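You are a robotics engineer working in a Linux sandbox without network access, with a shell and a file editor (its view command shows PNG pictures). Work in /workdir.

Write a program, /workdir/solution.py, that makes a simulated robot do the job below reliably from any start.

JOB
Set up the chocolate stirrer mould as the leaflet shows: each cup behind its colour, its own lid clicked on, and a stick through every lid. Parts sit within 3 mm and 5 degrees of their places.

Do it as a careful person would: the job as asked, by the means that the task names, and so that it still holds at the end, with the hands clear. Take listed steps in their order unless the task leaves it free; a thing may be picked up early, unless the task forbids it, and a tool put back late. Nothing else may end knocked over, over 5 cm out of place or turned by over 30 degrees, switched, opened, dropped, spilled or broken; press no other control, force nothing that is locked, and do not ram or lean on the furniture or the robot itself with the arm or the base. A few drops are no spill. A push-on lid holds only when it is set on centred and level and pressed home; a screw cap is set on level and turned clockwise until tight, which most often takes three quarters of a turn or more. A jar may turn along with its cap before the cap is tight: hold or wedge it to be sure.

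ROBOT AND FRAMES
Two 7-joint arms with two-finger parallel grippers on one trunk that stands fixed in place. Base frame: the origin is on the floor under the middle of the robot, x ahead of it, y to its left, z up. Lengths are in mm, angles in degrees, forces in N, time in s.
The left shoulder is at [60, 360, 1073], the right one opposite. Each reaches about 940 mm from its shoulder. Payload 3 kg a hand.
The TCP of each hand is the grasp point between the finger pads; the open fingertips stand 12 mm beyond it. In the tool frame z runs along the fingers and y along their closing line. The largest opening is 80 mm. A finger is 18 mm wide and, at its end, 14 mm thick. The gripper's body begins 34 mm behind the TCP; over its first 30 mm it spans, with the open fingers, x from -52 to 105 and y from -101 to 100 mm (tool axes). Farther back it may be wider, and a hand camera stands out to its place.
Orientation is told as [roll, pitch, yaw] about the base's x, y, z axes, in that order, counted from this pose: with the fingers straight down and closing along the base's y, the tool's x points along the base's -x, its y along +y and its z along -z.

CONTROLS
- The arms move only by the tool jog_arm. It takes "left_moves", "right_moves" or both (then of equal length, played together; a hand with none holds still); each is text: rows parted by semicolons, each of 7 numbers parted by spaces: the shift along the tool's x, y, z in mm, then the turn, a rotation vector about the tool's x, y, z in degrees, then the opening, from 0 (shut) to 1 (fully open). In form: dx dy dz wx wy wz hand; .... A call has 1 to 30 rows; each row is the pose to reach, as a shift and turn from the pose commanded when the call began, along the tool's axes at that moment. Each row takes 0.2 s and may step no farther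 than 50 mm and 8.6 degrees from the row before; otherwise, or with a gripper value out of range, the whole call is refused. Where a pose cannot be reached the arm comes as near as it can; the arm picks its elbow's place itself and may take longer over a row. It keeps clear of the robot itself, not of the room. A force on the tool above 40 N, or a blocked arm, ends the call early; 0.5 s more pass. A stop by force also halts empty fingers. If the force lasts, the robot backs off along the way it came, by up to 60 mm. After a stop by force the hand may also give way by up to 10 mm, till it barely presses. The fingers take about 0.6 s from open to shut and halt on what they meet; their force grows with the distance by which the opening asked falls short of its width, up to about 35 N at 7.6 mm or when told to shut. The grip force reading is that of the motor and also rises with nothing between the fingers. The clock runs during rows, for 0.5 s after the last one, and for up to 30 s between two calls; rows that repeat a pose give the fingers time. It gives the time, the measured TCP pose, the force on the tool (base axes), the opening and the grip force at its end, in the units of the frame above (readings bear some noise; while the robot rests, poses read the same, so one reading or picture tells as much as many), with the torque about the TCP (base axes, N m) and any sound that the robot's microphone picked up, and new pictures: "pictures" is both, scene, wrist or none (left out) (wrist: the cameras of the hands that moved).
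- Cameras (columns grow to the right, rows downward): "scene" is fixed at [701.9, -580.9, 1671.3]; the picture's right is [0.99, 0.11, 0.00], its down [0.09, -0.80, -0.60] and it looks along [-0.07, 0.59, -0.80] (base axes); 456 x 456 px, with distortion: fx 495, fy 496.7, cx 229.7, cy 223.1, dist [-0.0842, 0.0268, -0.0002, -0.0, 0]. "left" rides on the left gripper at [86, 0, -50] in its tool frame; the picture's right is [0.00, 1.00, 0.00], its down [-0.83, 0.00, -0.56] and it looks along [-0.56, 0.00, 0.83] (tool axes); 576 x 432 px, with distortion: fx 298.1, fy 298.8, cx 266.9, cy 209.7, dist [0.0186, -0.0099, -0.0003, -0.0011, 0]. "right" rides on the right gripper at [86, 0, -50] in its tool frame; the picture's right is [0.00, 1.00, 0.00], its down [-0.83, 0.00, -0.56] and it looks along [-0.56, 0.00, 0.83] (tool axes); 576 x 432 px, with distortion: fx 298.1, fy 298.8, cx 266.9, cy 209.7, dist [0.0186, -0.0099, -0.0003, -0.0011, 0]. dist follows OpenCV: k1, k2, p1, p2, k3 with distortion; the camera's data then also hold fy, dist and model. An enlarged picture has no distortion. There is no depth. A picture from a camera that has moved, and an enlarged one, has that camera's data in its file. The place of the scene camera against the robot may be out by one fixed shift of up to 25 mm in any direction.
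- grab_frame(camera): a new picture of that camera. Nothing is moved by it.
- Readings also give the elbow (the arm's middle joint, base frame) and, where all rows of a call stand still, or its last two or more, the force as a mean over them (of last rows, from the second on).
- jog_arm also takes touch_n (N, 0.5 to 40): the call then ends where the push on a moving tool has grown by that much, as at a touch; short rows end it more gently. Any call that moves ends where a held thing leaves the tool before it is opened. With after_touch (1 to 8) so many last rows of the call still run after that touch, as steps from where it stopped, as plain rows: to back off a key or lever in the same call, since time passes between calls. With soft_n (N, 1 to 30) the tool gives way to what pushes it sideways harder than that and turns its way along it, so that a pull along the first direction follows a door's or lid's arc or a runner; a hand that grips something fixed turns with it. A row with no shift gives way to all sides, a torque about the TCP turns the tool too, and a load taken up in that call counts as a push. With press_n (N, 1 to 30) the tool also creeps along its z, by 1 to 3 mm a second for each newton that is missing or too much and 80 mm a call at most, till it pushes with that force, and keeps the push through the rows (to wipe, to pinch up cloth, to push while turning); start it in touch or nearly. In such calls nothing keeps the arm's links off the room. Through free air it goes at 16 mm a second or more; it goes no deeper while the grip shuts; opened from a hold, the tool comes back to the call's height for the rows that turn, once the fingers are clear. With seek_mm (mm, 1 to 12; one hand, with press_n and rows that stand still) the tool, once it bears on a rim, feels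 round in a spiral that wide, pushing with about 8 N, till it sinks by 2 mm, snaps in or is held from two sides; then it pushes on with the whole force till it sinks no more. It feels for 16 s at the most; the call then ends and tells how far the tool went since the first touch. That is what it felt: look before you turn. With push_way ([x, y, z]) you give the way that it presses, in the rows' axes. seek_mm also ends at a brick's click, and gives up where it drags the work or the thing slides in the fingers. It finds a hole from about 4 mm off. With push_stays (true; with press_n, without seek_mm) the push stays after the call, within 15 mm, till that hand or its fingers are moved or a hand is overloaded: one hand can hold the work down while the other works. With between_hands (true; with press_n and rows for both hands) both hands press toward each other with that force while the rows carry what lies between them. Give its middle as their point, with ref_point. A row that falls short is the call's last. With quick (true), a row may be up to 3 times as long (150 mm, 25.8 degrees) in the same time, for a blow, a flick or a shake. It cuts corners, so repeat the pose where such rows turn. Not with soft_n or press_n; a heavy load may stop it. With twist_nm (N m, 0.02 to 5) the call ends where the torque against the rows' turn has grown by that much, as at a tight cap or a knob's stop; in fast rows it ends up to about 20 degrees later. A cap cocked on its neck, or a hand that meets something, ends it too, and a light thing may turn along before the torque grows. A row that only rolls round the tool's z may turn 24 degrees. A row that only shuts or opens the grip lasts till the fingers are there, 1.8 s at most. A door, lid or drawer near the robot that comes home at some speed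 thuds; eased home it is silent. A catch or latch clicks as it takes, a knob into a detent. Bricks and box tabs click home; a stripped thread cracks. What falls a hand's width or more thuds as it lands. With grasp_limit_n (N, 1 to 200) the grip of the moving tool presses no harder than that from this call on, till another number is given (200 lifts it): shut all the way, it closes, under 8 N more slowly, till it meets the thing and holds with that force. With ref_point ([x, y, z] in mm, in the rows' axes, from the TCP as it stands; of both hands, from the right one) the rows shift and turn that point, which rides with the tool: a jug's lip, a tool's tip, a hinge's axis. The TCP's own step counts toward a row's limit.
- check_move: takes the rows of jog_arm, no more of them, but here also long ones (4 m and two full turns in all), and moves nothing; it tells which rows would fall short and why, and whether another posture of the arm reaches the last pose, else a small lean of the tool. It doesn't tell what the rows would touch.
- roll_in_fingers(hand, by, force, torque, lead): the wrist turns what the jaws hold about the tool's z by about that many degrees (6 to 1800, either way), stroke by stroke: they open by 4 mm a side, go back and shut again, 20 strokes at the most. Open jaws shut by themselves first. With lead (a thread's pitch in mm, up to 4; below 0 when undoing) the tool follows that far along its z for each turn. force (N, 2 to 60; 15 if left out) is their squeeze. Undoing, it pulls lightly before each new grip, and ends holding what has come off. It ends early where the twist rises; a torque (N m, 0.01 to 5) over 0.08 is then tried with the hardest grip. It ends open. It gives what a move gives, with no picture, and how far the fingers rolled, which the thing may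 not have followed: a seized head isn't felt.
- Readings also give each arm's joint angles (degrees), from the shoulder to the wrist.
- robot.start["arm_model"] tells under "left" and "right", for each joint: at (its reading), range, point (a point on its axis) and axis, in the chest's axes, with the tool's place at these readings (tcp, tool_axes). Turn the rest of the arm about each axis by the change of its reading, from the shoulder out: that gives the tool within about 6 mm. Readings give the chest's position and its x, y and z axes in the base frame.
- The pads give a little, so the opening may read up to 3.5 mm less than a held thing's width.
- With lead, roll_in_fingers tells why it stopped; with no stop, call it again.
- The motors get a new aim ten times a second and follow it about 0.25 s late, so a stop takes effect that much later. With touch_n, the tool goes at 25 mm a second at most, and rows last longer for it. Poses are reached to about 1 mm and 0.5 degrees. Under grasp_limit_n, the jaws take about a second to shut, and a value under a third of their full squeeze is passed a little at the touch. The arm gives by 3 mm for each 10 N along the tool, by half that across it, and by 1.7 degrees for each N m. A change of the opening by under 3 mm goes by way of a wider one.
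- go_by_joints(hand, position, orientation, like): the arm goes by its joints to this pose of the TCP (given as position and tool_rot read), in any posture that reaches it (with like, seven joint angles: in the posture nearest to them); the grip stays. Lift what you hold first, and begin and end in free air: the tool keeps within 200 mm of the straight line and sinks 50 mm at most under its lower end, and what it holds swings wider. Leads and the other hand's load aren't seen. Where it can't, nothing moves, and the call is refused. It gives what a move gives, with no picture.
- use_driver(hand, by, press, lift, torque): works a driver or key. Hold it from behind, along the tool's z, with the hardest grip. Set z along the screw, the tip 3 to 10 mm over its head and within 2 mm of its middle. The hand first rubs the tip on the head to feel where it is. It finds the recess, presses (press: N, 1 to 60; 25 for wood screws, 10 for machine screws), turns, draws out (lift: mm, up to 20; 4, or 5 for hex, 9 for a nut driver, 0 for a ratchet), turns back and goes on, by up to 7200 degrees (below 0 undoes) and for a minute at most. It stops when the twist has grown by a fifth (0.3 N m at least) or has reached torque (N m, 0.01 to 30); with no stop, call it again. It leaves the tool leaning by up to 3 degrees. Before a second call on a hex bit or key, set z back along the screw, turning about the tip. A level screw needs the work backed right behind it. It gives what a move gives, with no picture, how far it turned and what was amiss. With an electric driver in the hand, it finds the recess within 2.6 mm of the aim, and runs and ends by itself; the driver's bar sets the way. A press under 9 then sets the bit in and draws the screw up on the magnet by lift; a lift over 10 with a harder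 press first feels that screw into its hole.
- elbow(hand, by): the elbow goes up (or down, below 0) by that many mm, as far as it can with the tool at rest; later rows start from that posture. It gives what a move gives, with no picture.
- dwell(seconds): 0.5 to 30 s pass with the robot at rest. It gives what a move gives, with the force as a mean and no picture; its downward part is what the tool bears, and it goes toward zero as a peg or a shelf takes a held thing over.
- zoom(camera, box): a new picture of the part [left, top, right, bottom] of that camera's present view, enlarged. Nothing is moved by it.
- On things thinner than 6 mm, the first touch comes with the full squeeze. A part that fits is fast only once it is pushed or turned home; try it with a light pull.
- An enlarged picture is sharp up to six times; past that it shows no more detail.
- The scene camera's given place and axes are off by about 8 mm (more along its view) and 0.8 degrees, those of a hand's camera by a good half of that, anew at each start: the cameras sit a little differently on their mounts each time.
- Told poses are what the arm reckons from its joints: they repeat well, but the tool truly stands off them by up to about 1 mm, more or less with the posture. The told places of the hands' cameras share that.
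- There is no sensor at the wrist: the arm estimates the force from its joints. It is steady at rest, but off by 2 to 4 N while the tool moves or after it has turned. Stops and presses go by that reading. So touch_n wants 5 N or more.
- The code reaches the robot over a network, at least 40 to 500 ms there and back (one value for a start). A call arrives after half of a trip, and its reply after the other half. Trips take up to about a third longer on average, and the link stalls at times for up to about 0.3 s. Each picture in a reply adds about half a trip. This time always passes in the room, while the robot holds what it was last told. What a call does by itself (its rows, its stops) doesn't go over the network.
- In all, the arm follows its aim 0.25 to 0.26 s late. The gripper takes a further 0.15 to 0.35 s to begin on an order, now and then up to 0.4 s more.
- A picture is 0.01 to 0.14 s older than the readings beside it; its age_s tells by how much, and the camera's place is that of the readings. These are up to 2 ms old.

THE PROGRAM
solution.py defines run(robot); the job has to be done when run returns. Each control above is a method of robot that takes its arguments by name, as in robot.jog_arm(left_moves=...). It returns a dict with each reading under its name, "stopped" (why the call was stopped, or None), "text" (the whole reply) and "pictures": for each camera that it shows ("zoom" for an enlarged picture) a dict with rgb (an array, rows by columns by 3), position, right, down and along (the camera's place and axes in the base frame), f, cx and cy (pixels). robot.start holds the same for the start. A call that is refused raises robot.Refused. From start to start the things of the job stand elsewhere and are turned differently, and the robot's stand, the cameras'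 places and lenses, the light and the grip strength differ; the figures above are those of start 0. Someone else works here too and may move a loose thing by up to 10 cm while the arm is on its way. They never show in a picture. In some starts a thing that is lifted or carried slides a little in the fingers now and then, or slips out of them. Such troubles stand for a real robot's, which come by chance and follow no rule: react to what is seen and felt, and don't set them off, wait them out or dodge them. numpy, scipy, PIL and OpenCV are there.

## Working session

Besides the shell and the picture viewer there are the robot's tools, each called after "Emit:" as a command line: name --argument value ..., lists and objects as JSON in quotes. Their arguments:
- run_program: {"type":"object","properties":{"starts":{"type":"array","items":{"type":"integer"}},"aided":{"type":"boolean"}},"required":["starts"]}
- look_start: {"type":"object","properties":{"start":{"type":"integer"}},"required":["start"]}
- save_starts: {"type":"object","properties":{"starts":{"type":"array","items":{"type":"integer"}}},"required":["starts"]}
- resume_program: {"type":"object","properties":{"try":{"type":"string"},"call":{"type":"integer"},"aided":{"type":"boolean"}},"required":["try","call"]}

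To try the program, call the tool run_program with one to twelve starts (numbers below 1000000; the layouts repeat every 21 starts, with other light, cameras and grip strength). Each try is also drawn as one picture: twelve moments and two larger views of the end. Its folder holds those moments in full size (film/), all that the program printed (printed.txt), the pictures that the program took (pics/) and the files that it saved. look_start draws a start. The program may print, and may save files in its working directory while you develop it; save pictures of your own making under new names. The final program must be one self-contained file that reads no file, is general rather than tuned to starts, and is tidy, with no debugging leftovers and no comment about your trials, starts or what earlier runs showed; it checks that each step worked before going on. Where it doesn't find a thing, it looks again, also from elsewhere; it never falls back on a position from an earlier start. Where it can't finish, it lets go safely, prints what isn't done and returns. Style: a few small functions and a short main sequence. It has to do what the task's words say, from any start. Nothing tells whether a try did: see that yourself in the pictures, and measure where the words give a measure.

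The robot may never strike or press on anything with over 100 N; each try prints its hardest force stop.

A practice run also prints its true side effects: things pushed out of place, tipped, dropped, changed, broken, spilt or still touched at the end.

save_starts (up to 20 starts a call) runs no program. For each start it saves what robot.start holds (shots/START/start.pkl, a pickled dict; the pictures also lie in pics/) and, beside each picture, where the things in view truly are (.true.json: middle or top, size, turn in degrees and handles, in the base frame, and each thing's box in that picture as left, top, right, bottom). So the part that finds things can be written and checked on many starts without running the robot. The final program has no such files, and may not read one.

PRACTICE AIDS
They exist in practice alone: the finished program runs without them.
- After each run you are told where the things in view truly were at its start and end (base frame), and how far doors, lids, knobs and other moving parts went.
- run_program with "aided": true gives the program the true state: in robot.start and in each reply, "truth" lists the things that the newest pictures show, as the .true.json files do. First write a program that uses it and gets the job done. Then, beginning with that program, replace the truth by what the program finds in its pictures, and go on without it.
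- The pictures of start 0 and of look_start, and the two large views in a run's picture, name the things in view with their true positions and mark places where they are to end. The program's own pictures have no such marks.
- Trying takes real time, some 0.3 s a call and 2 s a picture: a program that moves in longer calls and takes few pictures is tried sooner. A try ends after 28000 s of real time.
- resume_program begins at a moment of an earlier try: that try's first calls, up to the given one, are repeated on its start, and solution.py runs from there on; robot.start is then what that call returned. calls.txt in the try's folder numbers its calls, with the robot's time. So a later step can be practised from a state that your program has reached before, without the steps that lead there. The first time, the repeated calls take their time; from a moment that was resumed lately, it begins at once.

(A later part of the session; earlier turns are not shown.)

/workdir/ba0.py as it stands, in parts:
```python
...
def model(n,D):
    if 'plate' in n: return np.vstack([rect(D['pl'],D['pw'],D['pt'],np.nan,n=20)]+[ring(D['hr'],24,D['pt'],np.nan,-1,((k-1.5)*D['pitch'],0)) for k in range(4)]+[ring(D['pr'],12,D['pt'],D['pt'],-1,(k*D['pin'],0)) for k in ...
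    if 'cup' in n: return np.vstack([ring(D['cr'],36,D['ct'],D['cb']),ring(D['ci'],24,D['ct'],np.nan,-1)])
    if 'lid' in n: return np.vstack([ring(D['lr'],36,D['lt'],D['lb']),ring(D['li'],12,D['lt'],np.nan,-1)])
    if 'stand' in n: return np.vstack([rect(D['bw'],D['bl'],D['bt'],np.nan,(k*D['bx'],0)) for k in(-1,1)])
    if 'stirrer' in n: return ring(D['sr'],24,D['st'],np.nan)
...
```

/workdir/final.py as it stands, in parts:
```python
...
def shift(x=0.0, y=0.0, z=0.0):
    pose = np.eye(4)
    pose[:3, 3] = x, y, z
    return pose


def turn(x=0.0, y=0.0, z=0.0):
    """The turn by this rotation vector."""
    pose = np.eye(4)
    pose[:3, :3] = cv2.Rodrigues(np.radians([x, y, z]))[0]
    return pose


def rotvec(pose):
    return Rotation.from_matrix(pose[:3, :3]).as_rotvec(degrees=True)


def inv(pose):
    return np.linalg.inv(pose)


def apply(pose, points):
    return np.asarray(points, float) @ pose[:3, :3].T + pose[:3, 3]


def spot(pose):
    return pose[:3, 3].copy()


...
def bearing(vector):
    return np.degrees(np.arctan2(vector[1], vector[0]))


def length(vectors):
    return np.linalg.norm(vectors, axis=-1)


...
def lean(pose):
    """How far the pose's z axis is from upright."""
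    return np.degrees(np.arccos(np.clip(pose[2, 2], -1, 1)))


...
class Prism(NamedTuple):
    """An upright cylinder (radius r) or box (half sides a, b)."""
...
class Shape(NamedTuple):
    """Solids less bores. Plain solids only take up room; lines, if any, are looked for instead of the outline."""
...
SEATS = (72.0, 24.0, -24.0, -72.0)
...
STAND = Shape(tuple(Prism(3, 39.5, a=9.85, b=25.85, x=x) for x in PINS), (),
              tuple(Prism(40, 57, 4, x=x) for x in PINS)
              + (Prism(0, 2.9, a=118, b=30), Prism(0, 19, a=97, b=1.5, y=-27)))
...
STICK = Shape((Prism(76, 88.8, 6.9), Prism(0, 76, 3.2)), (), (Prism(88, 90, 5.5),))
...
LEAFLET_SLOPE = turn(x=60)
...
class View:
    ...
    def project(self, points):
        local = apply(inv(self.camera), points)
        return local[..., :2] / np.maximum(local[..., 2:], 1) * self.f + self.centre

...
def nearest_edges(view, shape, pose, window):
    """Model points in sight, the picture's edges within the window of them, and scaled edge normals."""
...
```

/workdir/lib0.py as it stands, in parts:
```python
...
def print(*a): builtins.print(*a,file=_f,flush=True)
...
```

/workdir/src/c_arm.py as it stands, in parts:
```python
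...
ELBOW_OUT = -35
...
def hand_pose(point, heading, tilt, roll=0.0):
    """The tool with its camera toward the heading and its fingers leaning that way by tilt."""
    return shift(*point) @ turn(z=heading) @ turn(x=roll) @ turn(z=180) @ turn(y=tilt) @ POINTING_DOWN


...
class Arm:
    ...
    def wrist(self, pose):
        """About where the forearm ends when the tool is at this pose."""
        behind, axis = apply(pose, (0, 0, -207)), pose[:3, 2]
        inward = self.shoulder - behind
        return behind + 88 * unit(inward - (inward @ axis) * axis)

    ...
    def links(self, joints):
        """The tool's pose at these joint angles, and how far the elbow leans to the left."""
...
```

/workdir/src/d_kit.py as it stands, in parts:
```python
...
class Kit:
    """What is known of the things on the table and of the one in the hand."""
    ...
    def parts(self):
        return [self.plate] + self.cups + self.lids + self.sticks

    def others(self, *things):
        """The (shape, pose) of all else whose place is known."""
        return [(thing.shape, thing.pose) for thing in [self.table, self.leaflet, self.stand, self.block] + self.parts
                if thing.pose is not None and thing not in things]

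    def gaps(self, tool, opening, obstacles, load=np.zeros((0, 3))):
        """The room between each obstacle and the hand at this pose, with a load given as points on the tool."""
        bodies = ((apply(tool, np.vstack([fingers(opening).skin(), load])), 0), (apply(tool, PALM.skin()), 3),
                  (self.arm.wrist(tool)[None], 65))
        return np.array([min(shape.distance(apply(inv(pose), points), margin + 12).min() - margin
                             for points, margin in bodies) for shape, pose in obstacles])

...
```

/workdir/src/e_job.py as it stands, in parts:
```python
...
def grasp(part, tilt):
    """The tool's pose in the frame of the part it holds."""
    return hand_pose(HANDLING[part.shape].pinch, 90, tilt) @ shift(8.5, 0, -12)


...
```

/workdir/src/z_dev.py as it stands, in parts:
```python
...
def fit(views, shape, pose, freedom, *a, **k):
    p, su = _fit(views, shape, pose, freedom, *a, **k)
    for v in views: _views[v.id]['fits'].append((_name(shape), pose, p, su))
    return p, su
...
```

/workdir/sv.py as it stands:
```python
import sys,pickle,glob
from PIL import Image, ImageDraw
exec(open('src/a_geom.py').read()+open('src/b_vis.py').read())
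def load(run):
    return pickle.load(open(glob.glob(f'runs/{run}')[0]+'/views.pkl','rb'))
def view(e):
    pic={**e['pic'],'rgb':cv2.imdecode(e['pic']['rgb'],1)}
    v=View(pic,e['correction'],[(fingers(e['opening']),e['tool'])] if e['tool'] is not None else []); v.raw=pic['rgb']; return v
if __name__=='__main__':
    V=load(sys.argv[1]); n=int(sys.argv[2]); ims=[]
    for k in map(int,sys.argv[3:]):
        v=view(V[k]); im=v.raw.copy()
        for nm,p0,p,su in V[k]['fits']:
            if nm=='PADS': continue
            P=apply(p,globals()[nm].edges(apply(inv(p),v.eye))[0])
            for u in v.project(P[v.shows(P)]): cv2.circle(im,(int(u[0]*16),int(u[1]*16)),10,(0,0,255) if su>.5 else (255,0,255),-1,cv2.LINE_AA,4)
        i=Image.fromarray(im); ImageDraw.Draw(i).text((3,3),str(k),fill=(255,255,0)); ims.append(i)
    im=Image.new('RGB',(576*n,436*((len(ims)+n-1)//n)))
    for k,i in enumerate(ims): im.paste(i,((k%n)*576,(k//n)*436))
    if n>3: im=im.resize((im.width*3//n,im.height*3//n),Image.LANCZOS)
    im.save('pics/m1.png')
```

```bash
cd /workdir && cat > off.py <<'EOF'
import pickle,time,json,glob,sys
exec(''.join(open('src/%s.py'%n).read() for n in ('a_geom','b_vis','c_arm','d_kit','e_job')))
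np.set_printoptions(precision=1,suppress=True,linewidth=220)
def things(n):
    T={};S={}
    for f in glob.glob(f'shots/{n}/pics/*.true.json'):
        for t in json.load(open(f))['things']:
            T[t['name']]=t
            if 'wooden' in t['name']: S[tuple(t['centre'])]=t
    return T,list(S.values())
def mk(n):
    class R: start=pickle.load(open(f'shots/{n}/start.pkl','rb'))
    kit=Kit(Arm(R,'right')); T,S=things(n)
    def P(t,z=850):
        y=t['yaw']; y=(y+45+90)%180-90-45
        return shift(*t['centre'][:2],z)@turn(z=y)
    kit.table.pose=shift(700,0,850)
    kit.stand.pose=P(T['mould stand']); kit.plate.pose=P(T['four-hole plate']); kit.block.pose=P(T['stick block'])
    kit.leaflet.pose=P(T['leaflet'])@shift(y=-96)@LEAFLET_SLOPE
    for c in kit.cups: c.pose=P(T[c.colour+' mould cup'])
    for c in kit.lids: c.pose=P(T[c.colour+' mould lid'])
    for s,t in zip(kit.sticks,S): s.pose=P(t,856)
    order=[3,2,1,0]
    kit.cups, kit.lids, kit.sticks = ([parts[i] for i in order] for parts in (kit.cups, kit.lids, kit.sticks))
    for cup, x in zip(kit.cups, SEATS): cup.seat = shift(x, 0, -20)
    return kit
def ht(tool):
    return round((bearing(tool[:3,1])+90+180)%360-180), round(180-lean(tool))
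EOF
cat > p2.py <<'EOF'
from off import *
for n in (0,7,18,13,8,16):
    kit=mk(n)
    lid=[l for l in kit.lids if l.colour=='cream'][0]
    print(n,'lid',spot(lid.pose),'in stand',spot(inv(kit.stand.pose)@lid.pose),'in leaf',spot(inv(kit.leaflet.pose@inv(LEAFLET_SLOPE))@lid.pose))
    for p in [kit.plate]+kit.cups: p.pose=p.place
    for tilt in (0,10,15,20,25,30,35,40,45):
        row=[]
        for h in range(-60,100,10):
            tool=shift(*spot(lid.pose))@turn(z=h-90)@grasp(lid,tilt)
            g=kit.gaps(tool,48.5,kit.others(lid,kit.table)).min()
            st=length(kit.arm.wrist(tool)-kit.arm.shoulder)
            row.append('%3d/%3d'%(g,st) if g>-3 else '   .   ')
        print('%2d'%tilt,*row)
EOF
python3 p2.py
```

```text
0 lid [ 931. -148.  850.] in stand [200.3  18.1   0. ] in leaf [249.6 -22.1   0. ]
 0  12/809  12/810   0/811    .       .       .       .       .       .     -1/813   1/813   0/812    .       .       .       .   
10   8/799    .       .       .       .       .       .       .       .      0/778  -1/780    .       .       .       .       .   
15   0/795    .       .       .       .       .       .       .     -2/760  -2/762  -2/765    .       .       .       .       .   
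20    .       .       .       .       .       .       .       .      1/745    .       .       .       .       .       .       .   
25    .       .       .       .       .       .       .       .     -1/731    .       .       .       .     -1/765  -2/778   4/792
30    .       .       .       .       .       .       .       .     -2/718    .       .       .       .      1/758   8/773  12/790
35    .       .       .       .       .       .       .     -1/707    .       .       .       .       .      2/751  11/769  12/788
40    .       .       .       .       .       .       .       .       .       .       .       .       .      3/746  12/765  12/787
45    .       .       .       .       .       .       .       .       .       .       .       .       .      6/741  12/763  12/787
7 lid [ 899. -123.  850.] in stand [185.9  26.3   0. ] in leaf [252.6 -32.5   0. ]
 0  12/785  12/786   0/786    .       .       .       .       .       .      3/789  -1/788    .       .       .       .       .   
10   7/776  -1/771    .       .       .       .       .       .      4/752  -1/753    .       .       .       .       .       .   
15   1/772    .       .       .       .       .       .       .      0/735  -2/737    .       .       .       .       .       .   
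20    .       .       .       .       .       .       .      0/720  -2/720    .       .       .       .       .     -2/756   5/767
25    .       .       .       .       .       .       .      0/706    .       .       .       .       .      0/738   7/750  12/764
30    .       .       .       .       .       .       .     -1/694    .       .       .       .       .      1/730   8/745  12/762
35    .       .       .       .       .       .       .       .       .       .       .       .       .      2/724  10/740  12/760
40    .       .       .       .       .       .       .       .       .       .       .       .       .      3/718  12/737  12/758
45    .       .       .       .       .       .       .       .       .       .       .       .       .      5/713  12/734  12/757
18 lid [916. -74. 850.] in stand [194.7  -2.8   0. ] in leaf [185.3 -77.9   0. ]
 0   1/815   0/816   0/817  -1/818   0/818   5/819  12/819   1/819   1/820    .       .       .       .       .     -2/817   7/816
10  -1/808  -1/803   1/798   2/793   5/790  11/787   5/784  -1/783    .       .     -1/785  -2/787   3/791   6/795  12/799  12/804
15    .     -2/797   1/789   4/782   8/776   9/772   2/768  -2/766    .     -2/767  -2/769   0/773   4/778  10/784  12/791  12/799
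20    .       .      0/781   4/772   5/764   5/758   0/753    .       .       .     -1/755   1/759   7/766  12/774  12/784  12/795
25    .       .      0/773   0/762   0/753   1/745    .       .       .       .       .      3/747   8/755  12/765  12/777  12/791
30    .       .       .       .       .     -2/734    .       .       .       .      0/729   3/736  10/745  12/757  12/771  12/787
35    .       .       .       .       .       .       .       .       .       .     -2/719   5/726  12/737  12/750  12/766  12/785
40    .       .       .       .       .       .       .       .       .       .      0/710   7/718  12/729  12/744  12/762  12/782
45    .       .       .       .       .       .       .       .       .       .      0/703   7/711  12/722  12/738  12/758  12/781
13 lid [ 930. -166.  850.] in stand [210.6  39.5   0. ] in leaf [264.1 -31.3   0. ]
 0  12/805  12/805  10/806    .       .       .       .       .       .      8/808   2/808   1/807  -2/807    .       .       .   
10  12/794   8/789    .       .       .       .       .       .      4/772   7/773  -1/775  -1/778   0/782    .       .       .   
15  12/789   0/781    .       .       .       .       .       .      8/755   2/757  -2/760  -2/765   0/770    .       .       .   
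20   4/785    .       .       .       .       .       .      0/739  10/740   0/742    .       .      0/760   0/769   0/779   4/790
25    .       .       .       .       .       .       .      3/725   5/726    .       .       .      0/750   7/761  10/774  12/788
30    .       .       .       .       .       .       .      6/713   0/713    .       .       .      0/741   8/754  12/770  12/787
35    .       .       .       .       .       .       .      3/702    .       .       .       .      1/733  10/748  12/766  12/785
40    .       .       .       .       .       .      0/695  -1/693    .       .       .       .      2/726  11/743  12/763  12/785
45    .       .       .       .       .       .       .       .       .       .       .       .      2/720  12/738  12/760  12/785
8 lid [ 912. -121.  850.] in stand [202.3  18.4   0. ] in leaf [242.2 -59.6   0. ]
 0  12/798  12/799   1/800    .       .       .       .      4/802  10/802   1/802   0/802  -2/801    .       .       .       .   
10  12/789   0/784    .       .       .       .      2/767  11/766   2/765  -1/766    .     -1/771    .       .     -1/783   7/788
15   6/785    .       .       .       .     -2/753   5/750   8/749  -1/749  -2/750    .     -2/757  -1/762   3/769   8/776  12/784
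20  -1/782    .       .       .       .      0/739   8/735   4/733    .       .       .       .      0/751   5/759  12/769  12/781
25    .       .       .       .       .      2/726   8/721   0/719    .       .       .       .      0/740   7/751  12/764  12/777
30    .       .       .       .       .      4/714   3/709   0/707    .       .       .       .      1/731   9/744  12/758  12/775
35    .       .       .       .       .     -1/704  -1/699    .       .       .       .       .      2/723  11/737  12/754  12/773
40    .       .       .       .       .       .       .       .       .       .       .       .      3/715   7/731  11/750  12/771
45    .       .       .       .       .       .       .       .       .       .       .       .      1/709   1/726   8/747  12/771
16 lid [ 913. -140.  850.] in stand [202.2 -33.9   0. ] in leaf [194.5 -88.6   0. ]
 0  10/794   9/795   8/795   8/796  10/797  12/797   4/798   1/798    .       .       .       .       .      0/795   6/795   9/794
10   7/784   7/779  10/774  11/770  12/766  10/764  -1/762  -2/761    .       .      2/764   5/767  12/770  12/775  12/779  12/785
15   5/780   6/772  10/764  12/758  12/753   5/748  -2/746  -2/744    .     -1/746   3/749   7/753  12/759  12/765  12/773  12/781
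20   4/776   5/765   9/755  11/747  12/740   2/734    .       .       .     -1/731   4/735  11/740  12/747  12/756  12/766  12/778
25   2/773   4/759   7/747   6/736   8/728   0/721    .       .       .      0/717   6/722  12/728  12/737  12/748  12/761  12/775
30   0/771   2/754   1/740   2/727   2/717    .       .       .       .      0/705   8/710  12/718  12/728  12/741  12/756  12/773
35  -2/769  -2/750    .      1/719  -1/707    .       .       .       .      0/694   9/700  12/708  12/720  12/735  12/752  12/771
40    .       .       .     -1/711    .       .       .       .       .      1/686   7/691   7/700   7/713  11/729  12/748  11/770
45    .       .       .       .       .       .       .       .       .      1/679   1/684   1/693   1/707   9/724  12/745  10/769
```

```bash
cd /workdir && cat > p2.py <<'EOF'
from off import *
names=None
for n in (0,7,18,13,8,16,12,3,5):
  for early in (0,1):
    kit=mk(n)
    lid=max(kit.lids,key=lambda l:l.pose[0,3])
    if not early:
        for p in [kit.plate]+kit.cups: p.pose=p.place
    for l in kit.lids:
        if l is not lid and not early: l.pose=None
    obs=[t for t in [kit.leaflet,kit.stand]+kit.parts if t is not lid and t.pose is not None and t.shape is not STICK]
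    out=[]
    for roll in (0,5,8):
        best=[]
        for tilt in range(15,50,5):
            for h in range(-40,70,3):
                tool=shift(*spot(lid.pose))@turn(z=h-90)@hand_pose((0,-3,7.7-roll*.15),90,tilt,roll)@shift(8.5,0,-12)
                st=length(kit.arm.wrist(tool)-kit.arm.shoulder)
                if st>714: continue
                g=kit.gaps(tool,48.5,[(t.shape,t.pose) for t in obs])
                best.append((round(g.min(),1),tilt,h,round(st),obs[g.argmin()].name[:5]))
        best.sort(reverse=True)
        lo=[b for b in best if b[2]<35][:1]; hi=[b for b in best if b[2]>=35][:1]
        out.append('r%d '%roll+' '.join('%5.1f t%d h%3d s%d %s'%b for b in lo+hi))
    print('%2d'%n,'early' if early else 'late ',*out,sep=' | ')
EOF
python3 p2.py
```

```text
 0 | late  | r0  -1.9 t35 h 11 s707 plate  -6.8 t40 h 38 s707 plate | r5   2.9 t35 h  8 s707 leafl  -6.5 t45 h 35 s701 plate | r8   4.7 t35 h  8 s706 plate  -5.2 t40 h 35 s711 plate
 0 | early | r0   0.3 t35 h 11 s707 leafl  -5.0 t40 h 44 s711 stand | r5   3.2 t35 h 11 s707 stand  -1.9 t45 h 47 s713 stand | r8   6.2 t35 h  8 s706 leafl  -2.5 t45 h 44 s713 stand
 7 | late  | r0   0.4 t25 h  8 s707 leafl   2.9 t45 h 68 s710 plate | r5   3.4 t25 h  5 s705 leafl   5.5 t45 h 65 s714 plate | r8   6.6 t25 h  5 s703 plate   5.5 t45 h 62 s714 plate
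 7 | early | r0   4.7 t25 h 14 s706 stand  10.0 t45 h 68 s710 stand | r5   9.6 t25 h 11 s705 stand  12.0 t45 h 65 s714 stand | r8  11.9 t25 h 11 s705 stand  11.3 t45 h 62 s714 stand
18 | late  | r0  -5.6 t40 h 32 s707 plate   9.0 t45 h 50 s711 plate | r5  -3.4 t40 h 32 s710 plate  10.4 t45 h 47 s714 plate | r8  -0.7 t40 h 32 s711 plate  10.8 t45 h 44 s713 plate
18 | early | r0  -0.0 t40 h 32 s707 stand   8.9 t40 h 44 s713 brown | r5   3.1 t45 h 32 s702 stand   8.8 t40 h 38 s713 stand | r8   6.3 t40 h 32 s711 stand   9.1 t40 h 35 s713 stand
13 | late  | r0   7.4 t30 h 11 s713 plate  -3.0 t45 h 53 s710 plate | r5  12.0 t30 h 11 s713 plate  -1.3 t45 h 50 s714 plate | r8  12.0 t35 h  5 s701 leafl  -1.8 t45 h 47 s713 plate
13 | early | r0  11.8 t30 h 14 s713 leafl  -1.5 t45 h 53 s710 stand | r5  12.0 t35 h 11 s702 leafl   0.4 t45 h 50 s714 stand | r8  12.0 t40 h  5 s693 leafl   4.4 t45 h 47 s713 stand
 8 | late  | r0   5.8 t30 h -7 s713 plate   7.3 t45 h 62 s713 plate | r5   9.9 t30 h -4 s707 plate   6.1 t45 h 56 s712 plate | r8  12.0 t30 h -4 s705 leafl   6.4 t45 h 53 s712 plate
 8 | early | r0  11.6 t30 h -1 s710 stand   6.7 t40 h 56 s711 stand | r5  12.0 t30 h -1 s707 leafl   5.8 t40 h 50 s711 stand | r8  12.0 t30 h  5 s705 leafl   5.9 t40 h 47 s711 brown
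16 | late  | r0   5.6 t45 h 32 s680 plate  12.0 t45 h 62 s710 leafl | r5  11.9 t30 h-25 s713 plate  12.0 t45 h 56 s709 leafl | r8  12.0 t45 h 32 s685 leafl  12.0 t45 h 53 s709 leafl
16 | early | r0  10.0 t35 h 32 s696 stand  12.0 t35 h 53 s712 leafl | r5  12.0 t30 h 32 s711 leafl  12.0 t35 h 47 s713 leafl | r8  12.0 t30 h 32 s713 leafl  12.0 t35 h 41 s711 leafl
12 | late  | r0  12.0 t45 h 32 s674 leafl  12.0 t45 h 65 s714 leafl | r5  12.0 t45 h 32 s677 leafl  12.0 t45 h 59 s713 leafl | r8  12.0 t45 h 32 s679 leafl  12.0 t45 h 56 s713 leafl
12 | early | r0  12.0 t35 h 32 s689 leafl  12.0 t45 h 65 s714 leafl | r5  12.0 t40 h-22 s684 brown  12.0 t45 h 59 s713 leafl | r8  12.0 t40 h-25 s683 leafl  12.0 t45 h 56 s713 leafl
 3 | late  | r0  12.0 t40 h-25 s692 leafl  12.0 t45 h 68 s707 leafl | r5  12.0 t45 h 32 s669 leafl  12.0 t45 h 65 s711 leafl | r8  12.0 t45 h 32 s671 leafl  12.0 t45 h 62 s711 leafl
 3 | early | r0  12.0 t35 h-10 s686 leafl  12.0 t45 h 68 s707 leafl | r5  12.0 t40 h 32 s676 leafl  12.0 t45 h 65 s711 leafl | r8  12.0 t45 h 32 s671 cream  12.0 t45 h 62 s711 leafl
 5 | late  | r0  -6.0 t30 h 23 s694 plate   6.9 t45 h 68 s711 plate | r5  -3.1 t25 h 17 s707 plate   5.8 t45 h 62 s709 plate | r8  -0.8 t25 h  8 s704 plate   4.7 t45 h 59 s709 plate
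 5 | early | r0  -0.6 t25 h  5 s707 stand  10.9 t45 h 65 s705 brown | r5   2.4 t25 h 11 s705 stand  11.3 t45 h 62 s709 brown | r8   3.3 t25 h 11 s705 stand  11.0 t45 h 59 s709 brown
```

```bash
cd /workdir && cat > p3.py <<'EOF'
from off import *
kit=mk(0); a=kit.arm
def posture(self,pose,w=0.03,m=8,nf=40,guess=None):
    def misses(joints):
        tool, elbow = self.links(joints)
        return np.r_[spot(tool) - spot(pose), 5 * rotvec(inv(tool) @ pose), w*(elbow - ELBOW_OUT)]
    if guess is None: guess = (bearing(spot(pose) - self.shoulder) - 45, 50, 55, 95, -55, 40, -145)
    low, high = (self.model["range"] + (m, -m)).T
    low[1] = 0
    s = least_squares(misses, guess, bounds=(low, high), max_nfev=nf, ftol=1e-3)
    return s
if __name__=='__main__':
  for p,h,t in [((655,-166,1028),50,45),((655,-166,968),50,45),((688,-90,865),45,15),((764,-36,905),51,15),((764,-36,905),51,30),((794,27,905),50,20),((901,-132,868),68,45),((901,-132,868),55,45),((901,-132,868),45,45),((916,-74,868),50,45),((931,-148,868),8,35),((750,0,960),25,65)]:
    for w in (1,.03):
        t0=time.time(); s=posture(a,hand_pose(p,h,t),w); print(p,h,t,w,s.x,'sw %.0f'%a.links(s.x)[1],'miss %.1f'%length(s.fun[:6]),s.nfev,'%.2f'%(time.time()-t0))
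EOF
python3 p3.py
```

```text
(655, -166, 1028) 50 45 1 [ -62.2   36.8   76.8  130.9  -29.6    6.6 -201. ] sw -36 miss 0.4 13 0.05
(655, -166, 1028) 50 45 0.03 [ -62.3   37.4   76.9  130.7  -31.2    6.8 -199.9] sw -36 miss 0.0 40 0.11
(655, -166, 968) 50 45 1 [ -53.    39.5   64.4  130.6  -37.7   -0.3 -196.7] sw -35 miss 0.0 14 0.04
(655, -166, 968) 50 45 0.03 [ -54.    41.5   64.7  129.3  -47.     1.1 -189.4] sw -37 miss 0.0 40 0.11
(688, -90, 865) 45 15 1 [ -23.    48.6   49.7  104.2  -49.7   35.9 -173.8] sw -35 miss 0.0 9 0.03
(688, -90, 865) 45 15 0.03 [ -23.    48.6   49.7  104.2  -49.7   35.9 -173.8] sw -35 miss 0.0 40 0.11
(764, -36, 905) 51 15 1 [  -8.1   55.1   44.3   78.9  -37.5   47.5 -190. ] sw -35 miss 0.0 11 0.03
(764, -36, 905) 51 15 0.03 [ -14.7   62.5   57.1   77.6  -52.1   53.2 -184.3] sw -48 miss 0.0 40 0.10
(764, -36, 905) 51 30 1 [ -14.2   53.8   45.2   90.4  -38.1   25.3 -190.2] sw -35 miss 0.0 11 0.03
(764, -36, 905) 51 30 0.03 [ -22.2   63.1   58.1   88.3  -57.9   32.8 -180.9] sw -49 miss 0.0 40 0.09
(794, 27, 905) 50 20 1 [   2.8   62.6   40.2   62.9  -34.7   47.  -190.6] sw -35 miss 0.0 10 0.03
(794, 27, 905) 50 20 0.03 [  -2.2   67.8   51.7   61.8  -48.    51.  -186.2] sw -47 miss 0.1 40 0.11
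(901, -132, 868) 68 45 1 [ -28.7   87.3   72.2   71.6  -71.2   32.2 -201. ] sw -74 miss 87.1 9 0.03
(901, -132, 868) 68 45 0.03 [ -29.8   91.    77.6   71.2  -76.1   36.4 -201. ] sw -81 miss 84.6 8 0.02
(901, -132, 868) 55 45 1 [ -23.4   82.7   63.3   66.5  -58.7   26.1 -201. ] sw -64 miss 41.3 7 0.02
(901, -132, 868) 55 45 0.03 [ -25.9   91.    75.4   64.1  -71.1   33.7 -201. ] sw -79 miss 33.6 9 0.03
(901, -132, 868) 45 45 1 [ -16.9   76.9   50.9   64.1  -42.7   19.4 -201. ] sw -50 miss 14.4 8 0.02
(901, -132, 868) 45 45 0.03 [ -20.6   87.    66.3   58.5  -59.    28.  -201. ] sw -68 miss 0.1 30 0.09
(916, -74, 868) 50 45 1 [ -10.2   82.7   56.    53.3  -48.5   25.  -201. ] sw -56 miss 30.5 8 0.02
(916, -74, 868) 50 45 0.03 [ -12.9   91.    71.8   49.7  -64.6   32.2 -201. ] sw -74 miss 21.8 10 0.03
(931, -148, 868) 8 35 1 [  -0.5   78.5   35.5   40.3  -52.7   35.6 -155. ] sw -35 miss 0.0 11 0.03
(931, -148, 868) 8 35 0.03 [   0.7   77.5   31.8   40.7  -48.4   34.6 -155.9] sw -31 miss 0.0 40 0.10
(750, 0, 960) 25 65 1 [ -14.5   50.1   48.4   91.9 -146.8   20.8  -65. ] sw -35 miss 0.0 10 0.03
(750, 0, 960) 25 65 0.03 [ -14.5   50.1   48.4   91.9 -146.8   20.8  -65. ] sw -35 miss 0.0 32 0.09
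```

```bash
cd /workdir && cat > p2.py <<'EOF'
from off import *
from multiprocessing import Pool
def f(n):
    kit=mk(n)
    lid=max(kit.lids,key=lambda l:l.pose[0,3])
    for p in [kit.plate]+kit.cups: p.pose=p.place
    obs=[t for t in [kit.leaflet,kit.stand]+kit.parts if t is not lid and t.pose is not None and t.shape is not STICK]
    out=[]
    for aside in (0,8,15):
        best=[]
        for tilt in range(15,50,5):
            for h in range(-40,70,3):
                tool=shift(*spot(lid.pose))@turn(z=h-90)@hand_pose((aside,-3,7.7),90,tilt)@shift(8.5,0,-12)
                st=length(kit.arm.wrist(tool)-kit.arm.shoulder)
                if st>712 or h-bearing(spot(tool)-kit.arm.shoulder)>22: continue
                g=kit.gaps(tool,48.5+2*aside,[(t.shape,t.pose) for t in obs])
                best.append((round(g.min(),1),-tilt,h,round(st),obs[g.argmin()].name[:5]))
        best.sort(reverse=True)
        out.append('a%d '%aside+' '.join('%5.1f t%d h%3d s%d %s'%b for b in best[:1]))
    return ' | '.join(['%2d'%n]+out)
with Pool(4) as p: print(*p.map(f,range(20)),sep='\n')
EOF
nproc; python3 p2.py
```

```text
2
 0 | a0  -1.9 t-35 h 11 s707 plate | a8  -1.9 t-35 h 11 s707 plate | a15   0.4 t-35 h  5 s706 plate
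 1 | a0  12.0 t-15 h -4 s699 leafl | a8  12.0 t-15 h -4 s696 leafl | a15  12.0 t-15 h -4 s694 leafl
 2 | a0  12.0 t-15 h 14 s651 leafl | a8  12.0 t-15 h 32 s656 leafl | a15  12.0 t-15 h 32 s659 leafl
 3 | a0  12.0 t-25 h -7 s706 leafl | a8  12.0 t-25 h 35 s709 leafl | a15  12.0 t-25 h 35 s711 leafl
 4 | a0   8.8 t-15 h -7 s676 plate | a8  12.0 t-15 h-13 s674 leafl | a15  10.8 t-15 h-10 s670 brown
 5 | a0  -6.0 t-30 h 23 s694 plate | a8  -3.9 t-25 h  5 s706 plate | a15  -3.1 t-25 h  5 s704 plate
 6 | a0   3.4 t-15 h 11 s666 plate | a8   4.6 t-15 h  8 s666 plate | a15   6.6 t-20 h  2 s649 leafl
 7 | a0   0.4 t-25 h  8 s707 leafl | a8   1.1 t-25 h  5 s706 leafl | a15   4.0 t-25 h  5 s704 plate
 8 | a0   5.3 t-30 h -4 s712 plate | a8   9.0 t-30 h-10 s711 plate | a15  10.6 t-30 h-13 s709 plate
 9 | a0  12.0 t-15 h 17 s706 leafl | a8  12.0 t-15 h 17 s707 leafl | a15  12.0 t-15 h 17 s708 leafl
10 | a0  12.0 t-15 h -1 s697 leafl | a8  12.0 t-15 h -1 s694 leafl | a15  12.0 t-15 h -1 s692 leafl
11 | a0   6.7 t-15 h-13 s691 plate | a8  11.5 t-15 h-16 s688 plate | a15  12.0 t-15 h-19 s685 leafl
12 | a0  12.0 t-25 h 32 s712 leafl | a8  12.0 t-25 h 26 s711 leafl | a15  12.0 t-25 h 23 s712 leafl
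13 | a0   4.5 t-35 h  8 s703 plate | a8   4.9 t-35 h  5 s702 plate | a15   8.1 t-30 h  5 s712 leafl
14 | a0  12.0 t-25 h -7 s711 leafl | a8  12.0 t-25 h -7 s707 leafl | a15  12.0 t-25 h -7 s704 leafl
15 | a0  -0.3 t-30 h-13 s706 plate | a8   2.6 t-30 h-19 s706 plate | a15   6.7 t-25 h-16 s711 brown
16 | a0   7.3 t-40 h 35 s689 plate | a8   7.7 t-40 h 35 s692 brown | a15   7.9 t-30 h-25 s712 plate
17 | a0   9.1 t-35 h 38 s674 plate | a8   9.8 t-35 h 38 s677 plate | a15  10.5 t-35 h 38 s680 plate
18 | a0  -0.4 t-45 h 38 s703 plate | a8  -0.4 t-45 h 38 s706 plate | a15  -0.4 t-45 h 38 s708 plate
19 | a0  -0.1 t-15 h-10 s667 plate | a8   0.6 t-15 h-10 s664 plate | a15   0.1 t-15 h-10 s662 brown
```

```bash
cd /workdir && cat > p2.py <<'EOF'
from off import *
from multiprocessing import Pool
def f(n):
    kit=mk(n)
    lid=max(kit.lids,key=lambda l:l.pose[0,3])
    for p in [kit.plate]+kit.cups: p.pose=p.place
    obs=[t for t in [kit.table,kit.leaflet,kit.stand]+kit.parts if t is not lid and t.pose is not None and t.shape is not STICK]
    out=[]
    for aside,roll,z in ((0,0,9.7),(0,5,8),(0,8,7),(12,8,7),(0,10,6.8)):
        best=[]
        for tilt in range(15,50,5):
            for h in range(-40,70,3):
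                tool=shift(*spot(lid.pose))@turn(z=h-90)@hand_pose((aside,-1,z),90,tilt,roll)@shift(8.5,0,-12)
                st=length(kit.arm.wrist(tool)-kit.arm.shoulder)
                if st>712 or h-bearing(spot(tool)-kit.arm.shoulder)>22: continue
                g=kit.gaps(tool,46.5+2*aside,[(t.shape,t.pose) for t in obs])
                best.append((round(g[1:].min(),1),-tilt,h,round(st),obs[1+g[1:].argmin()].name[:2],g[0]))
        best.sort(reverse=True)
        out.append(' '.join('%4.1f t%d h%3d s%d %s %.0f'%b for b in best[:1]))
    return ' | '.join(['%2d'%n]+out)
with Pool(2) as p: print(*p.map(f,(0,5,6,7,8,13,15,18,19)),sep='\n')
EOF
python3 p2.py; ls pics | head -50
```

```text
 0 | -0.1 t-35 h 11 s709 le 10 |  2.5 t-35 h 11 s709 pl 5 |  5.7 t-35 h  8 s708 le 2 |  8.3 t-35 h  5 s706 le -0 |  7.5 t-35 h  8 s708 pl 0
 5 | -4.8 t-25 h 29 s710 pl 10 | -2.0 t-25 h 20 s710 pl 5 |  0.1 t-25 h 11 s707 pl 2 |  3.1 t-25 h  2 s702 pl 0 |  2.0 t-25 h 17 s710 pl 0
 6 |  3.9 t-15 h 11 s668 le 10 |  8.6 t-15 h 11 s667 pl 5 | 10.9 t-15 h 11 s667 pl 2 | 12.0 t-15 h 11 s666 le 0 | 12.0 t-15 h 11 s666 le 0
 7 |  1.8 t-25 h 11 s708 pl 10 |  5.1 t-25 h  8 s707 pl 5 |  6.4 t-25 h  5 s705 le 2 | 10.2 t-25 h  2 s702 le 0 |  9.1 t-25 h  5 s704 le 0
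 8 |  6.7 t-30 h -1 s712 pl 10 | 11.7 t-30 h -4 s709 pl 5 | 12.0 t-30 h -1 s706 le 2 | 12.0 t-30 h -1 s703 le -0 | 12.0 t-30 h -1 s705 le 0
13 |  6.5 t-35 h  8 s704 pl 10 | 10.2 t-35 h  8 s704 pl 5 | 12.0 t-35 h  8 s704 le 2 | 12.0 t-30 h  2 s711 le -0 | 12.0 t-35 h 11 s704 le 0
15 |  1.8 t-30 h-13 s708 st 10 |  5.7 t-25 h-10 s710 pl 5 |  8.5 t-25 h-10 s706 pl 2 |  8.7 t-25 h-22 s702 br 0 | 10.3 t-25 h-10 s703 br 0
18 | -2.1 t-45 h 38 s704 pl 9 |  1.3 t-45 h 38 s707 pl 5 |  4.2 t-45 h 38 s710 pl 2 |  3.7 t-35 h-13 s712 pl -0 |  5.6 t-45 h 38 s711 pl 0
19 |  1.9 t-15 h-10 s669 pl 10 |  3.6 t-15 h -4 s664 pl 5 |  6.2 t-15 h -4 s662 pl 2 |  7.2 t-15 h  2 s663 pl 0 |  8.3 t-15 h -4 s661 pl 0
m1.png
m2.png
```

```bash
cd /workdir && grep -h "match" runs/013_start7/log.txt | head -24 | cut -c1-120; grep -h "STAND" runs/013_start0/log.txt runs/012*/log.txt| cut -c1-120
```

```text
    match v6 PLATE [666.  -48.1 849.9] d [-0.2 -0.4 -0.6] lean 0.0 su 0.87/0.87 n2
    match v7 STAND [752.2  -7.5 849.9] d [-1.8 -1.   0. ] lean 0.0 su 0.48/0.45 n2
    match v8 STAND [748.6 -10.8 849.9] d [6.6 6.5 0. ] lean 0.0 su 0.43/0.27 n2
    match v9 STAND [607.1 152.6 849.9] d [-2.9 -1.6  0. ] lean 0.0 su 0.29/0.29 n2
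    match v10 STAND [ 902.  -162.9  849.9] d [-0.7 -0.4  0. ] lean 0.0 su 0.32/0.32 n2
    match v11 STAND [762.2   2.5 849.9] d [-0.1 -0.5  0. ] lean 0.0 su 0.45/0.45 n2
    match v12 STAND [596.7 139.  849.9] d [-0.1 -0.8  0. ] lean 0.0 su 0.37/0.35 n2
    match v13 STAND [ 876.6 -147.9  849.9] d [5.  0.2 0. ] lean 0.0 su 0.41/0.25 n2
    match v14 STAND [764.8 -31.3 849.9] d [-1.2 -6.7  0. ] lean 0.0 su 0.28/0.19 n2
    match v15 BLOCK [593.1 136.8 849.9] d [-0.1  0.5  0. ] lean 0.0 su 0.63/0.63 n2
    match v16 PLATE [666.  -48.1 849.9] d [-0.4 -0.8  0. ] lean 0.0 su 0.87/0.87 n2
    match v17 CUP [583.4 -78.6 849.9] d [-0.1 -1.2  0. ] lean 0.0 su 0.99/0.99 n2
    match v18 CUP [ 885.5 -124.3  849.9] d [ 4.3 -2.5  0. ] lean 0.0 su 0.28/0.25 n2
    match v19 CUP [ 639.7 -127.7  849.9] d [-0.3 -1.1  0. ] lean 0.0 su 0.81/0.81 n2
    match v20 CUP [523.2 -20.4 849.9] d [-0.4 -0.7  0. ] lean 0.0 su 0.89/0.89 n2
    match v21 LID [ 792.8 -181.6  849.9] d [-0.8 -1.   0. ] lean 0.0 su 0.95/0.94 n2
    match v22 LID [ 899.1 -125.   849.9] d [-0.1 -0.8  0. ] lean 0.0 su 1.00/1.00 n2
    match v23 LID [ 686.2 -176.1  849.9] d [-0.5 -0.4  0. ] lean 0.0 su 0.90/0.90 n2
    match v24 LID [ 744.8 -274.5  849.9] d [-0.8 -0.3  0. ] lean 0.0 su 0.99/0.99 n2
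    match v25 STICK [586.1 105.  855.9] d [ 0.4 -0.   0. ] lean 0.0 su 0.49/0.48 n2
    match v26 STICK [624.3 126.6 855.9] d [ 0.2 -0.1  0. ] lean 0.0 su 0.60/0.60 n2
    match v27 STICK [586.1 105.  855.9] d [ 0.4 -0.   0. ] lean 0.0 su 0.53/0.51 n2
    match v28 STICK [562.5 146.6 855.9] d [ 0.4 -0.2  0. ] lean 0.0 su 0.52/0.50 n2
    match v29 STICK [600.7 168.1 855.9] d [ 0.2 -0.5  0. ] lean 0.0 su 0.45/0.45 n2
    match v7 STAND [762.8 -36.1 849.1] d [-0.   0.5  0. ] lean 0.0 su 0.54/0.52 n2
    match v8 STAND [758.2 -44.  849.1] d [3.8 2.2 0. ] lean 0.0 su 0.35/0.27 n2
    match v9 STAND [781.8 -48.5 849.1] d [2.2 1.3 0. ] lean 0.0 su 0.31/0.23 n2
    match v10 STAND [596.6 101.2 849.1] d [-6.6 -6.2  0. ] lean 0.0 su 0.33/0.25 n2
    match v11 STAND [763.6 -35.2 849.1] d [-8.8 -9.4  0. ] lean 0.0 su 0.49/0.20 n2
    match v12 STAND [595.2  99.1 849.1] d [0.4 1.3 0. ] lean 0.0 su 0.27/0.27 n2
    match v13 STAND [817.2 -85.4 849.1] d [2.8 2.8 0. ] lean 0.0 su 0.35/0.27 n2
    match v14 STAND [804.6 -77.7 849.1] d [-0.2 -0.3  0. ] lean 0.0 su 0.26/0.26 n2
    match v32 STAND [763.6 -34.9 849.1] d [0.5 0.1 0. ] lean 0.0 su 0.64/0.64 n2
    match v35 STAND [763.7 -35.1 848.9] d [ 0.1 -0.2 -0.2] lean 0.0 su 0.79/0.79 n2
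    match v38 STAND [763.4 -35.5 848.9] d [-0.3 -0.4  0. ] lean 0.0 su 0.51/0.51 n2
    match v53 STAND [762.9 -36.  849.1] d [0.1 0.1 0. ] lean 0.0 su 0.51/0.49 n2
    match v54 STAND [758.2 -43.9 849.1] d [2.6 3.  0. ] lean 0.0 su 0.33/0.26 n2
    match v55 STAND [782.1 -48.4 849.1] d [2.5 2.1 0. ] lean 0.0 su 0.27/0.23 n2
    match v56 STAND [763.4 -35.5 849.1] d [ -9.  -10.2   0. ] lean 0.0 su 0.50/0.18 n2
    match v57 STAND [596.5 101.3 849.1] d [-6.7 -6.6  0. ] lean 0.0 su 0.32/0.25 n2
    match v58 STAND [593.9  97.8 849.1] d [1.5 3.2 0. ] lean 0.0 su 0.33/0.33 n2
    match v59 STAND [811.4 -81.6 849.1] d [-3.   6.1  0. ] lean 0.0 su 0.65/0.54 n2
    match v68 STAND [810.4 -80.9 849.1] d [-1.   0.7  0. ] lean 0.0 su 0.69/0.69 n2
    match v93 STAND [810.9 -80.9 849.1] d [ 0.4 -0.   0. ] lean 0.0 su 0.75/0.71 n2
    locate v7 STAND [725.2  -5.9 849.2] d [ 0.4  0.2 -0.7] lean 0.0 su 0.71/0.71 n2
    locate v12 STAND [725.1  -6.  848.4] d [-0.1 -0.  -0.8] lean 0.0 su 0.84/0.84 n2
    locate v7 STAND [753.6  -5.6 848.4] d [ 0.8  0.4 -0.8] lean 0.0 su 0.83/0.83 n2
    locate v12 STAND [753.4  -5.7 848.7] d [-0.2 -0.   0.4] lean 0.0 su 0.97/0.97 n2
```

```bash
cd /workdir && python3 sv.py '013_start0' 3 7 35 38 59 68 93 && cp pics/m1.png pics/m2.png && python3 sv.py '013_start7' 3 7 15 19 25 26 29
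```

```text
(no output)
```

View /workdir/pics/m2.png

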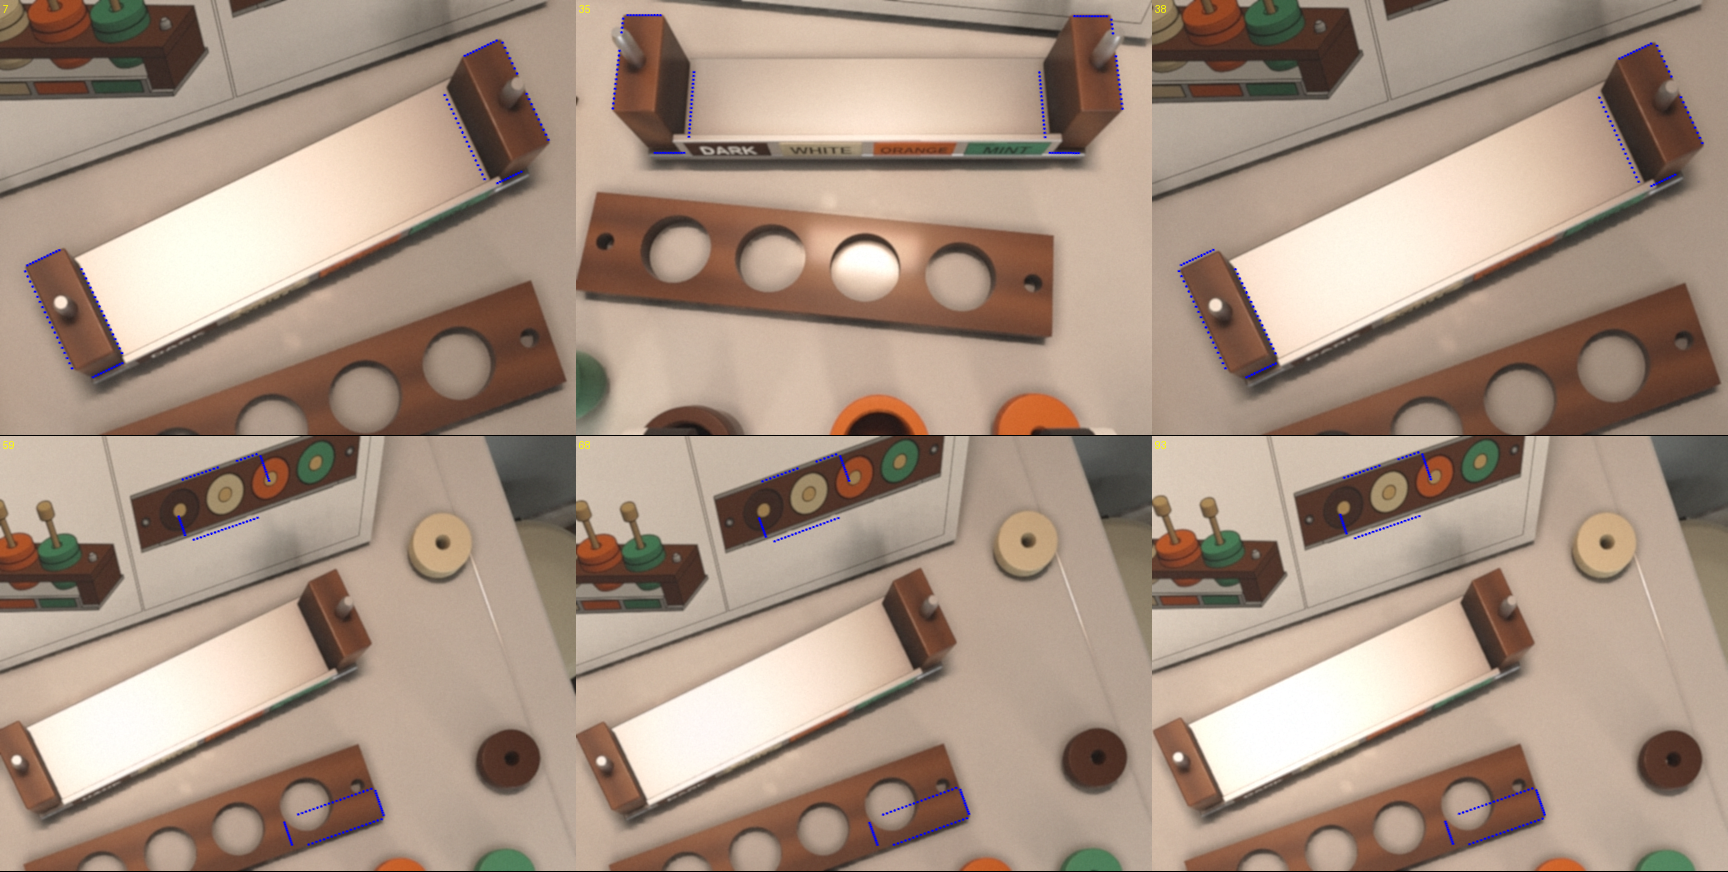

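View /workdir/pics/m1.png

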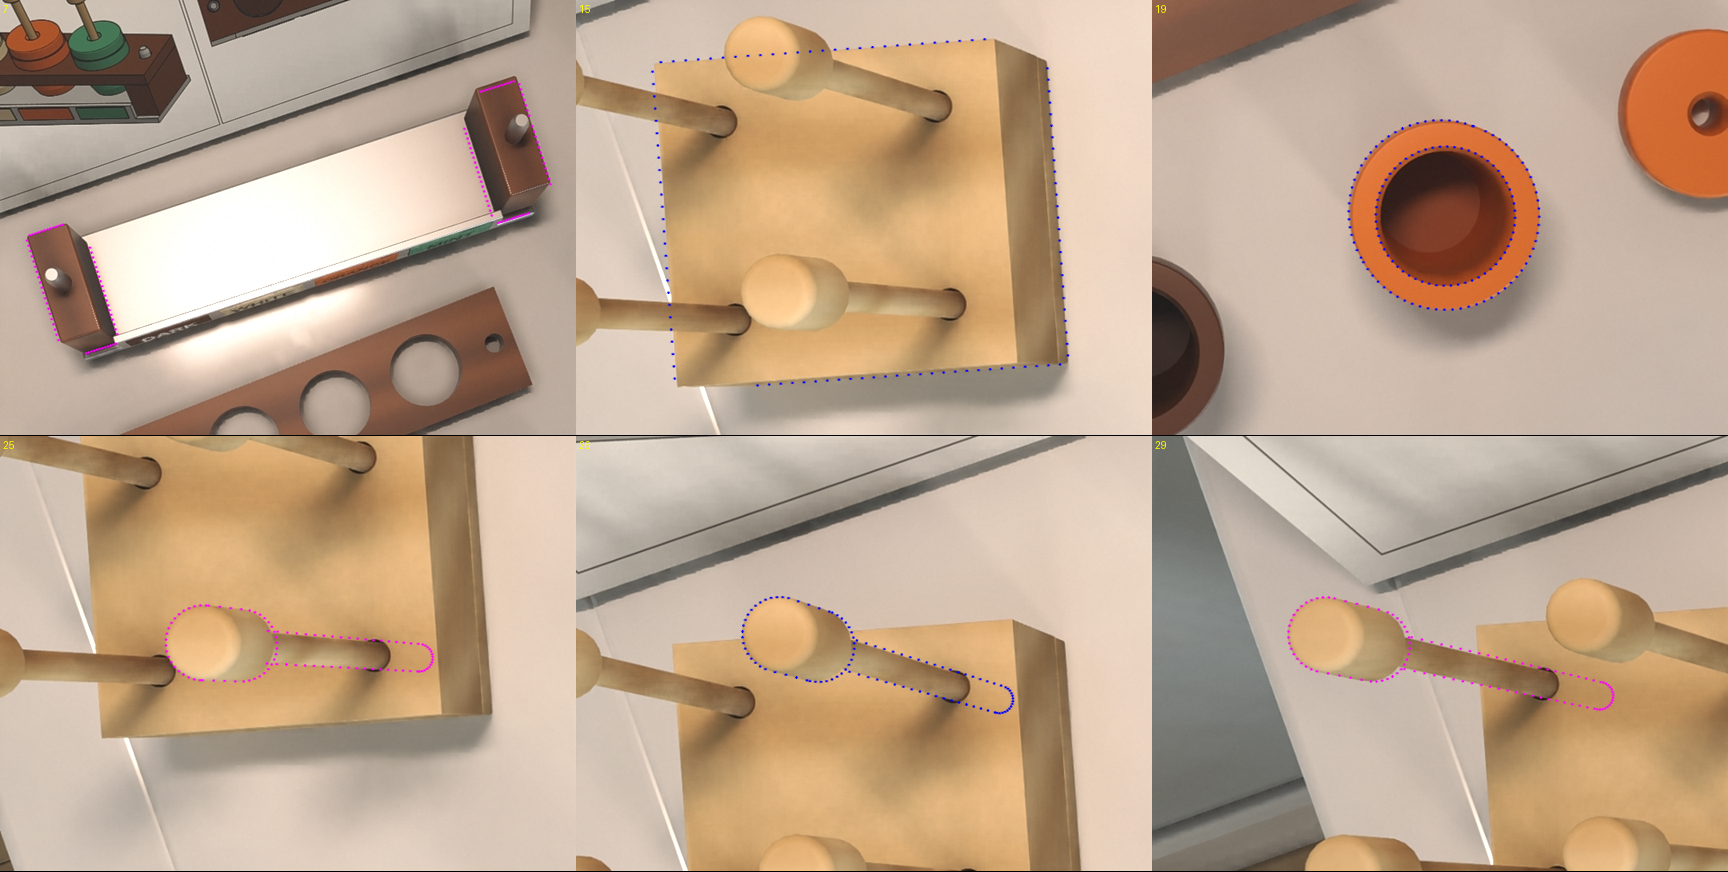

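```bash
cd /workdir && cat > g0.py <<'EOF'
from sv import *
np.set_printoptions(precision=2,suppress=True,linewidth=200)
def collect(name,runs,ok=lambda p,su:su>.47):
    out=[]
    for r in runs:
        V=load(r)
        for k,e in enumerate(V):
            for nm,p0,p,su in e['fits'][:1]:
                if nm==name and ok(p,su): out.append((r,k,view(e),p,su))
    return out
def tune(D,make,x,steps,free=(3,3,0,0,0,2),rounds=2):
    def score(x):
        S=make(*x); t=[]
        for r,k,v,p,su in D:
            q,s=fit([v],S,p,free)
            P,U,N=nearest_edges(v,S,q,1.0); m=abs(((v.project(apply(q,P))-U)*N).sum(1)); m[length(N)==0]=1
            t.append((s,np.minimum(m,.7).mean()))
        return np.array(t)
    x=np.array(x,float); b=score(x); print(x,b[:,0],b[:,1].mean())
    for _ in range(rounds):
        for i,s in enumerate(steps):
            for d in (s,-s):
                while s:
                    y=x.copy(); y[i]+=d; c=score(y)
                    if c[:,1].mean()<b[:,1].mean()-1e-4: x,b=y,c
                    else: break
        print(x,b[:,0],b[:,1].mean()); steps=[s/2 for s in steps]
if __name__=='__main__':
    D=[d for d in collect('STAND',['012_start1','012_start7','013_start0','013_start7','011_start2']) if d[3][0,3]<800 and d[1] not in (11,56)]
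    print([(d[0],d[1]) for d in D])
    tune(D,lambda z0,z1,a,b,X:Shape(tuple(Prism(z0,z1,a=a,b=b,x=x) for x in (-X,X)),(),STAND.plain),(5,39.5,9.85,25.85,108),(.6,.4,.2,.2,0),free=(3,3,2,0,0,2))
    D=collect('BLOCK',['013_start0','013_start7'])
    tune(D,lambda z0,z1,a,b:Shape((Prism(z0,z1,a=a,b=b),)),(0,28,38,36),(.5,.5,.2,.2))
EOF
time python3 g0.py; python3 sv.py '012_start7' 2 7 12
```

```text
[('012_start1', 7), ('012_start1', 12), ('012_start7', 7), ('012_start7', 12), ('013_start0', 7), ('013_start0', 32), ('013_start0', 35), ('013_start0', 38), ('013_start0', 53), ('013_start7', 7), ('013_start7', 37), ('013_start7', 42), ('013_start7', 47), ('011_start2', 7), ('011_start2', 13)]
[  5.    39.5    9.85  25.85 108.  ] [0.55 0.68 0.48 0.68 0.67 0.69 0.5  0.67 0.67 0.58 0.64 0.5  0.63 0.54 0.53] 0.32992824078880806
[  1.4   38.3    9.65  25.65 108.  ] [1. 1. 1. 1. 1. 1. 1. 1. 1. 1. 1. 1. 1. 1. 1.] 0.03758508010889831
[  1.4   38.1    9.55  25.75 108.  ] [1. 1. 1. 1. 1. 1. 1. 1. 1. 1. 1. 1. 1. 1. 1.] 0.03570158031960943
[ 0. 28. 38. 36.] [0.7  0.7  0.7  0.71 0.6  0.68 0.68 0.62] 0.2483097643543189
[ 1.5 28.  38.  35.8] [0.88 0.88 0.88 0.88 0.81 0.88 0.88 0.85] 0.14611919661948602
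[ 1.5 28.  38.  35.9] [0.88 0.88 0.89 0.89 0.82 0.88 0.88 0.85] 0.12868523086505235
real	0m8.614s
user	0m8.435s
sys	0m0.295s
```

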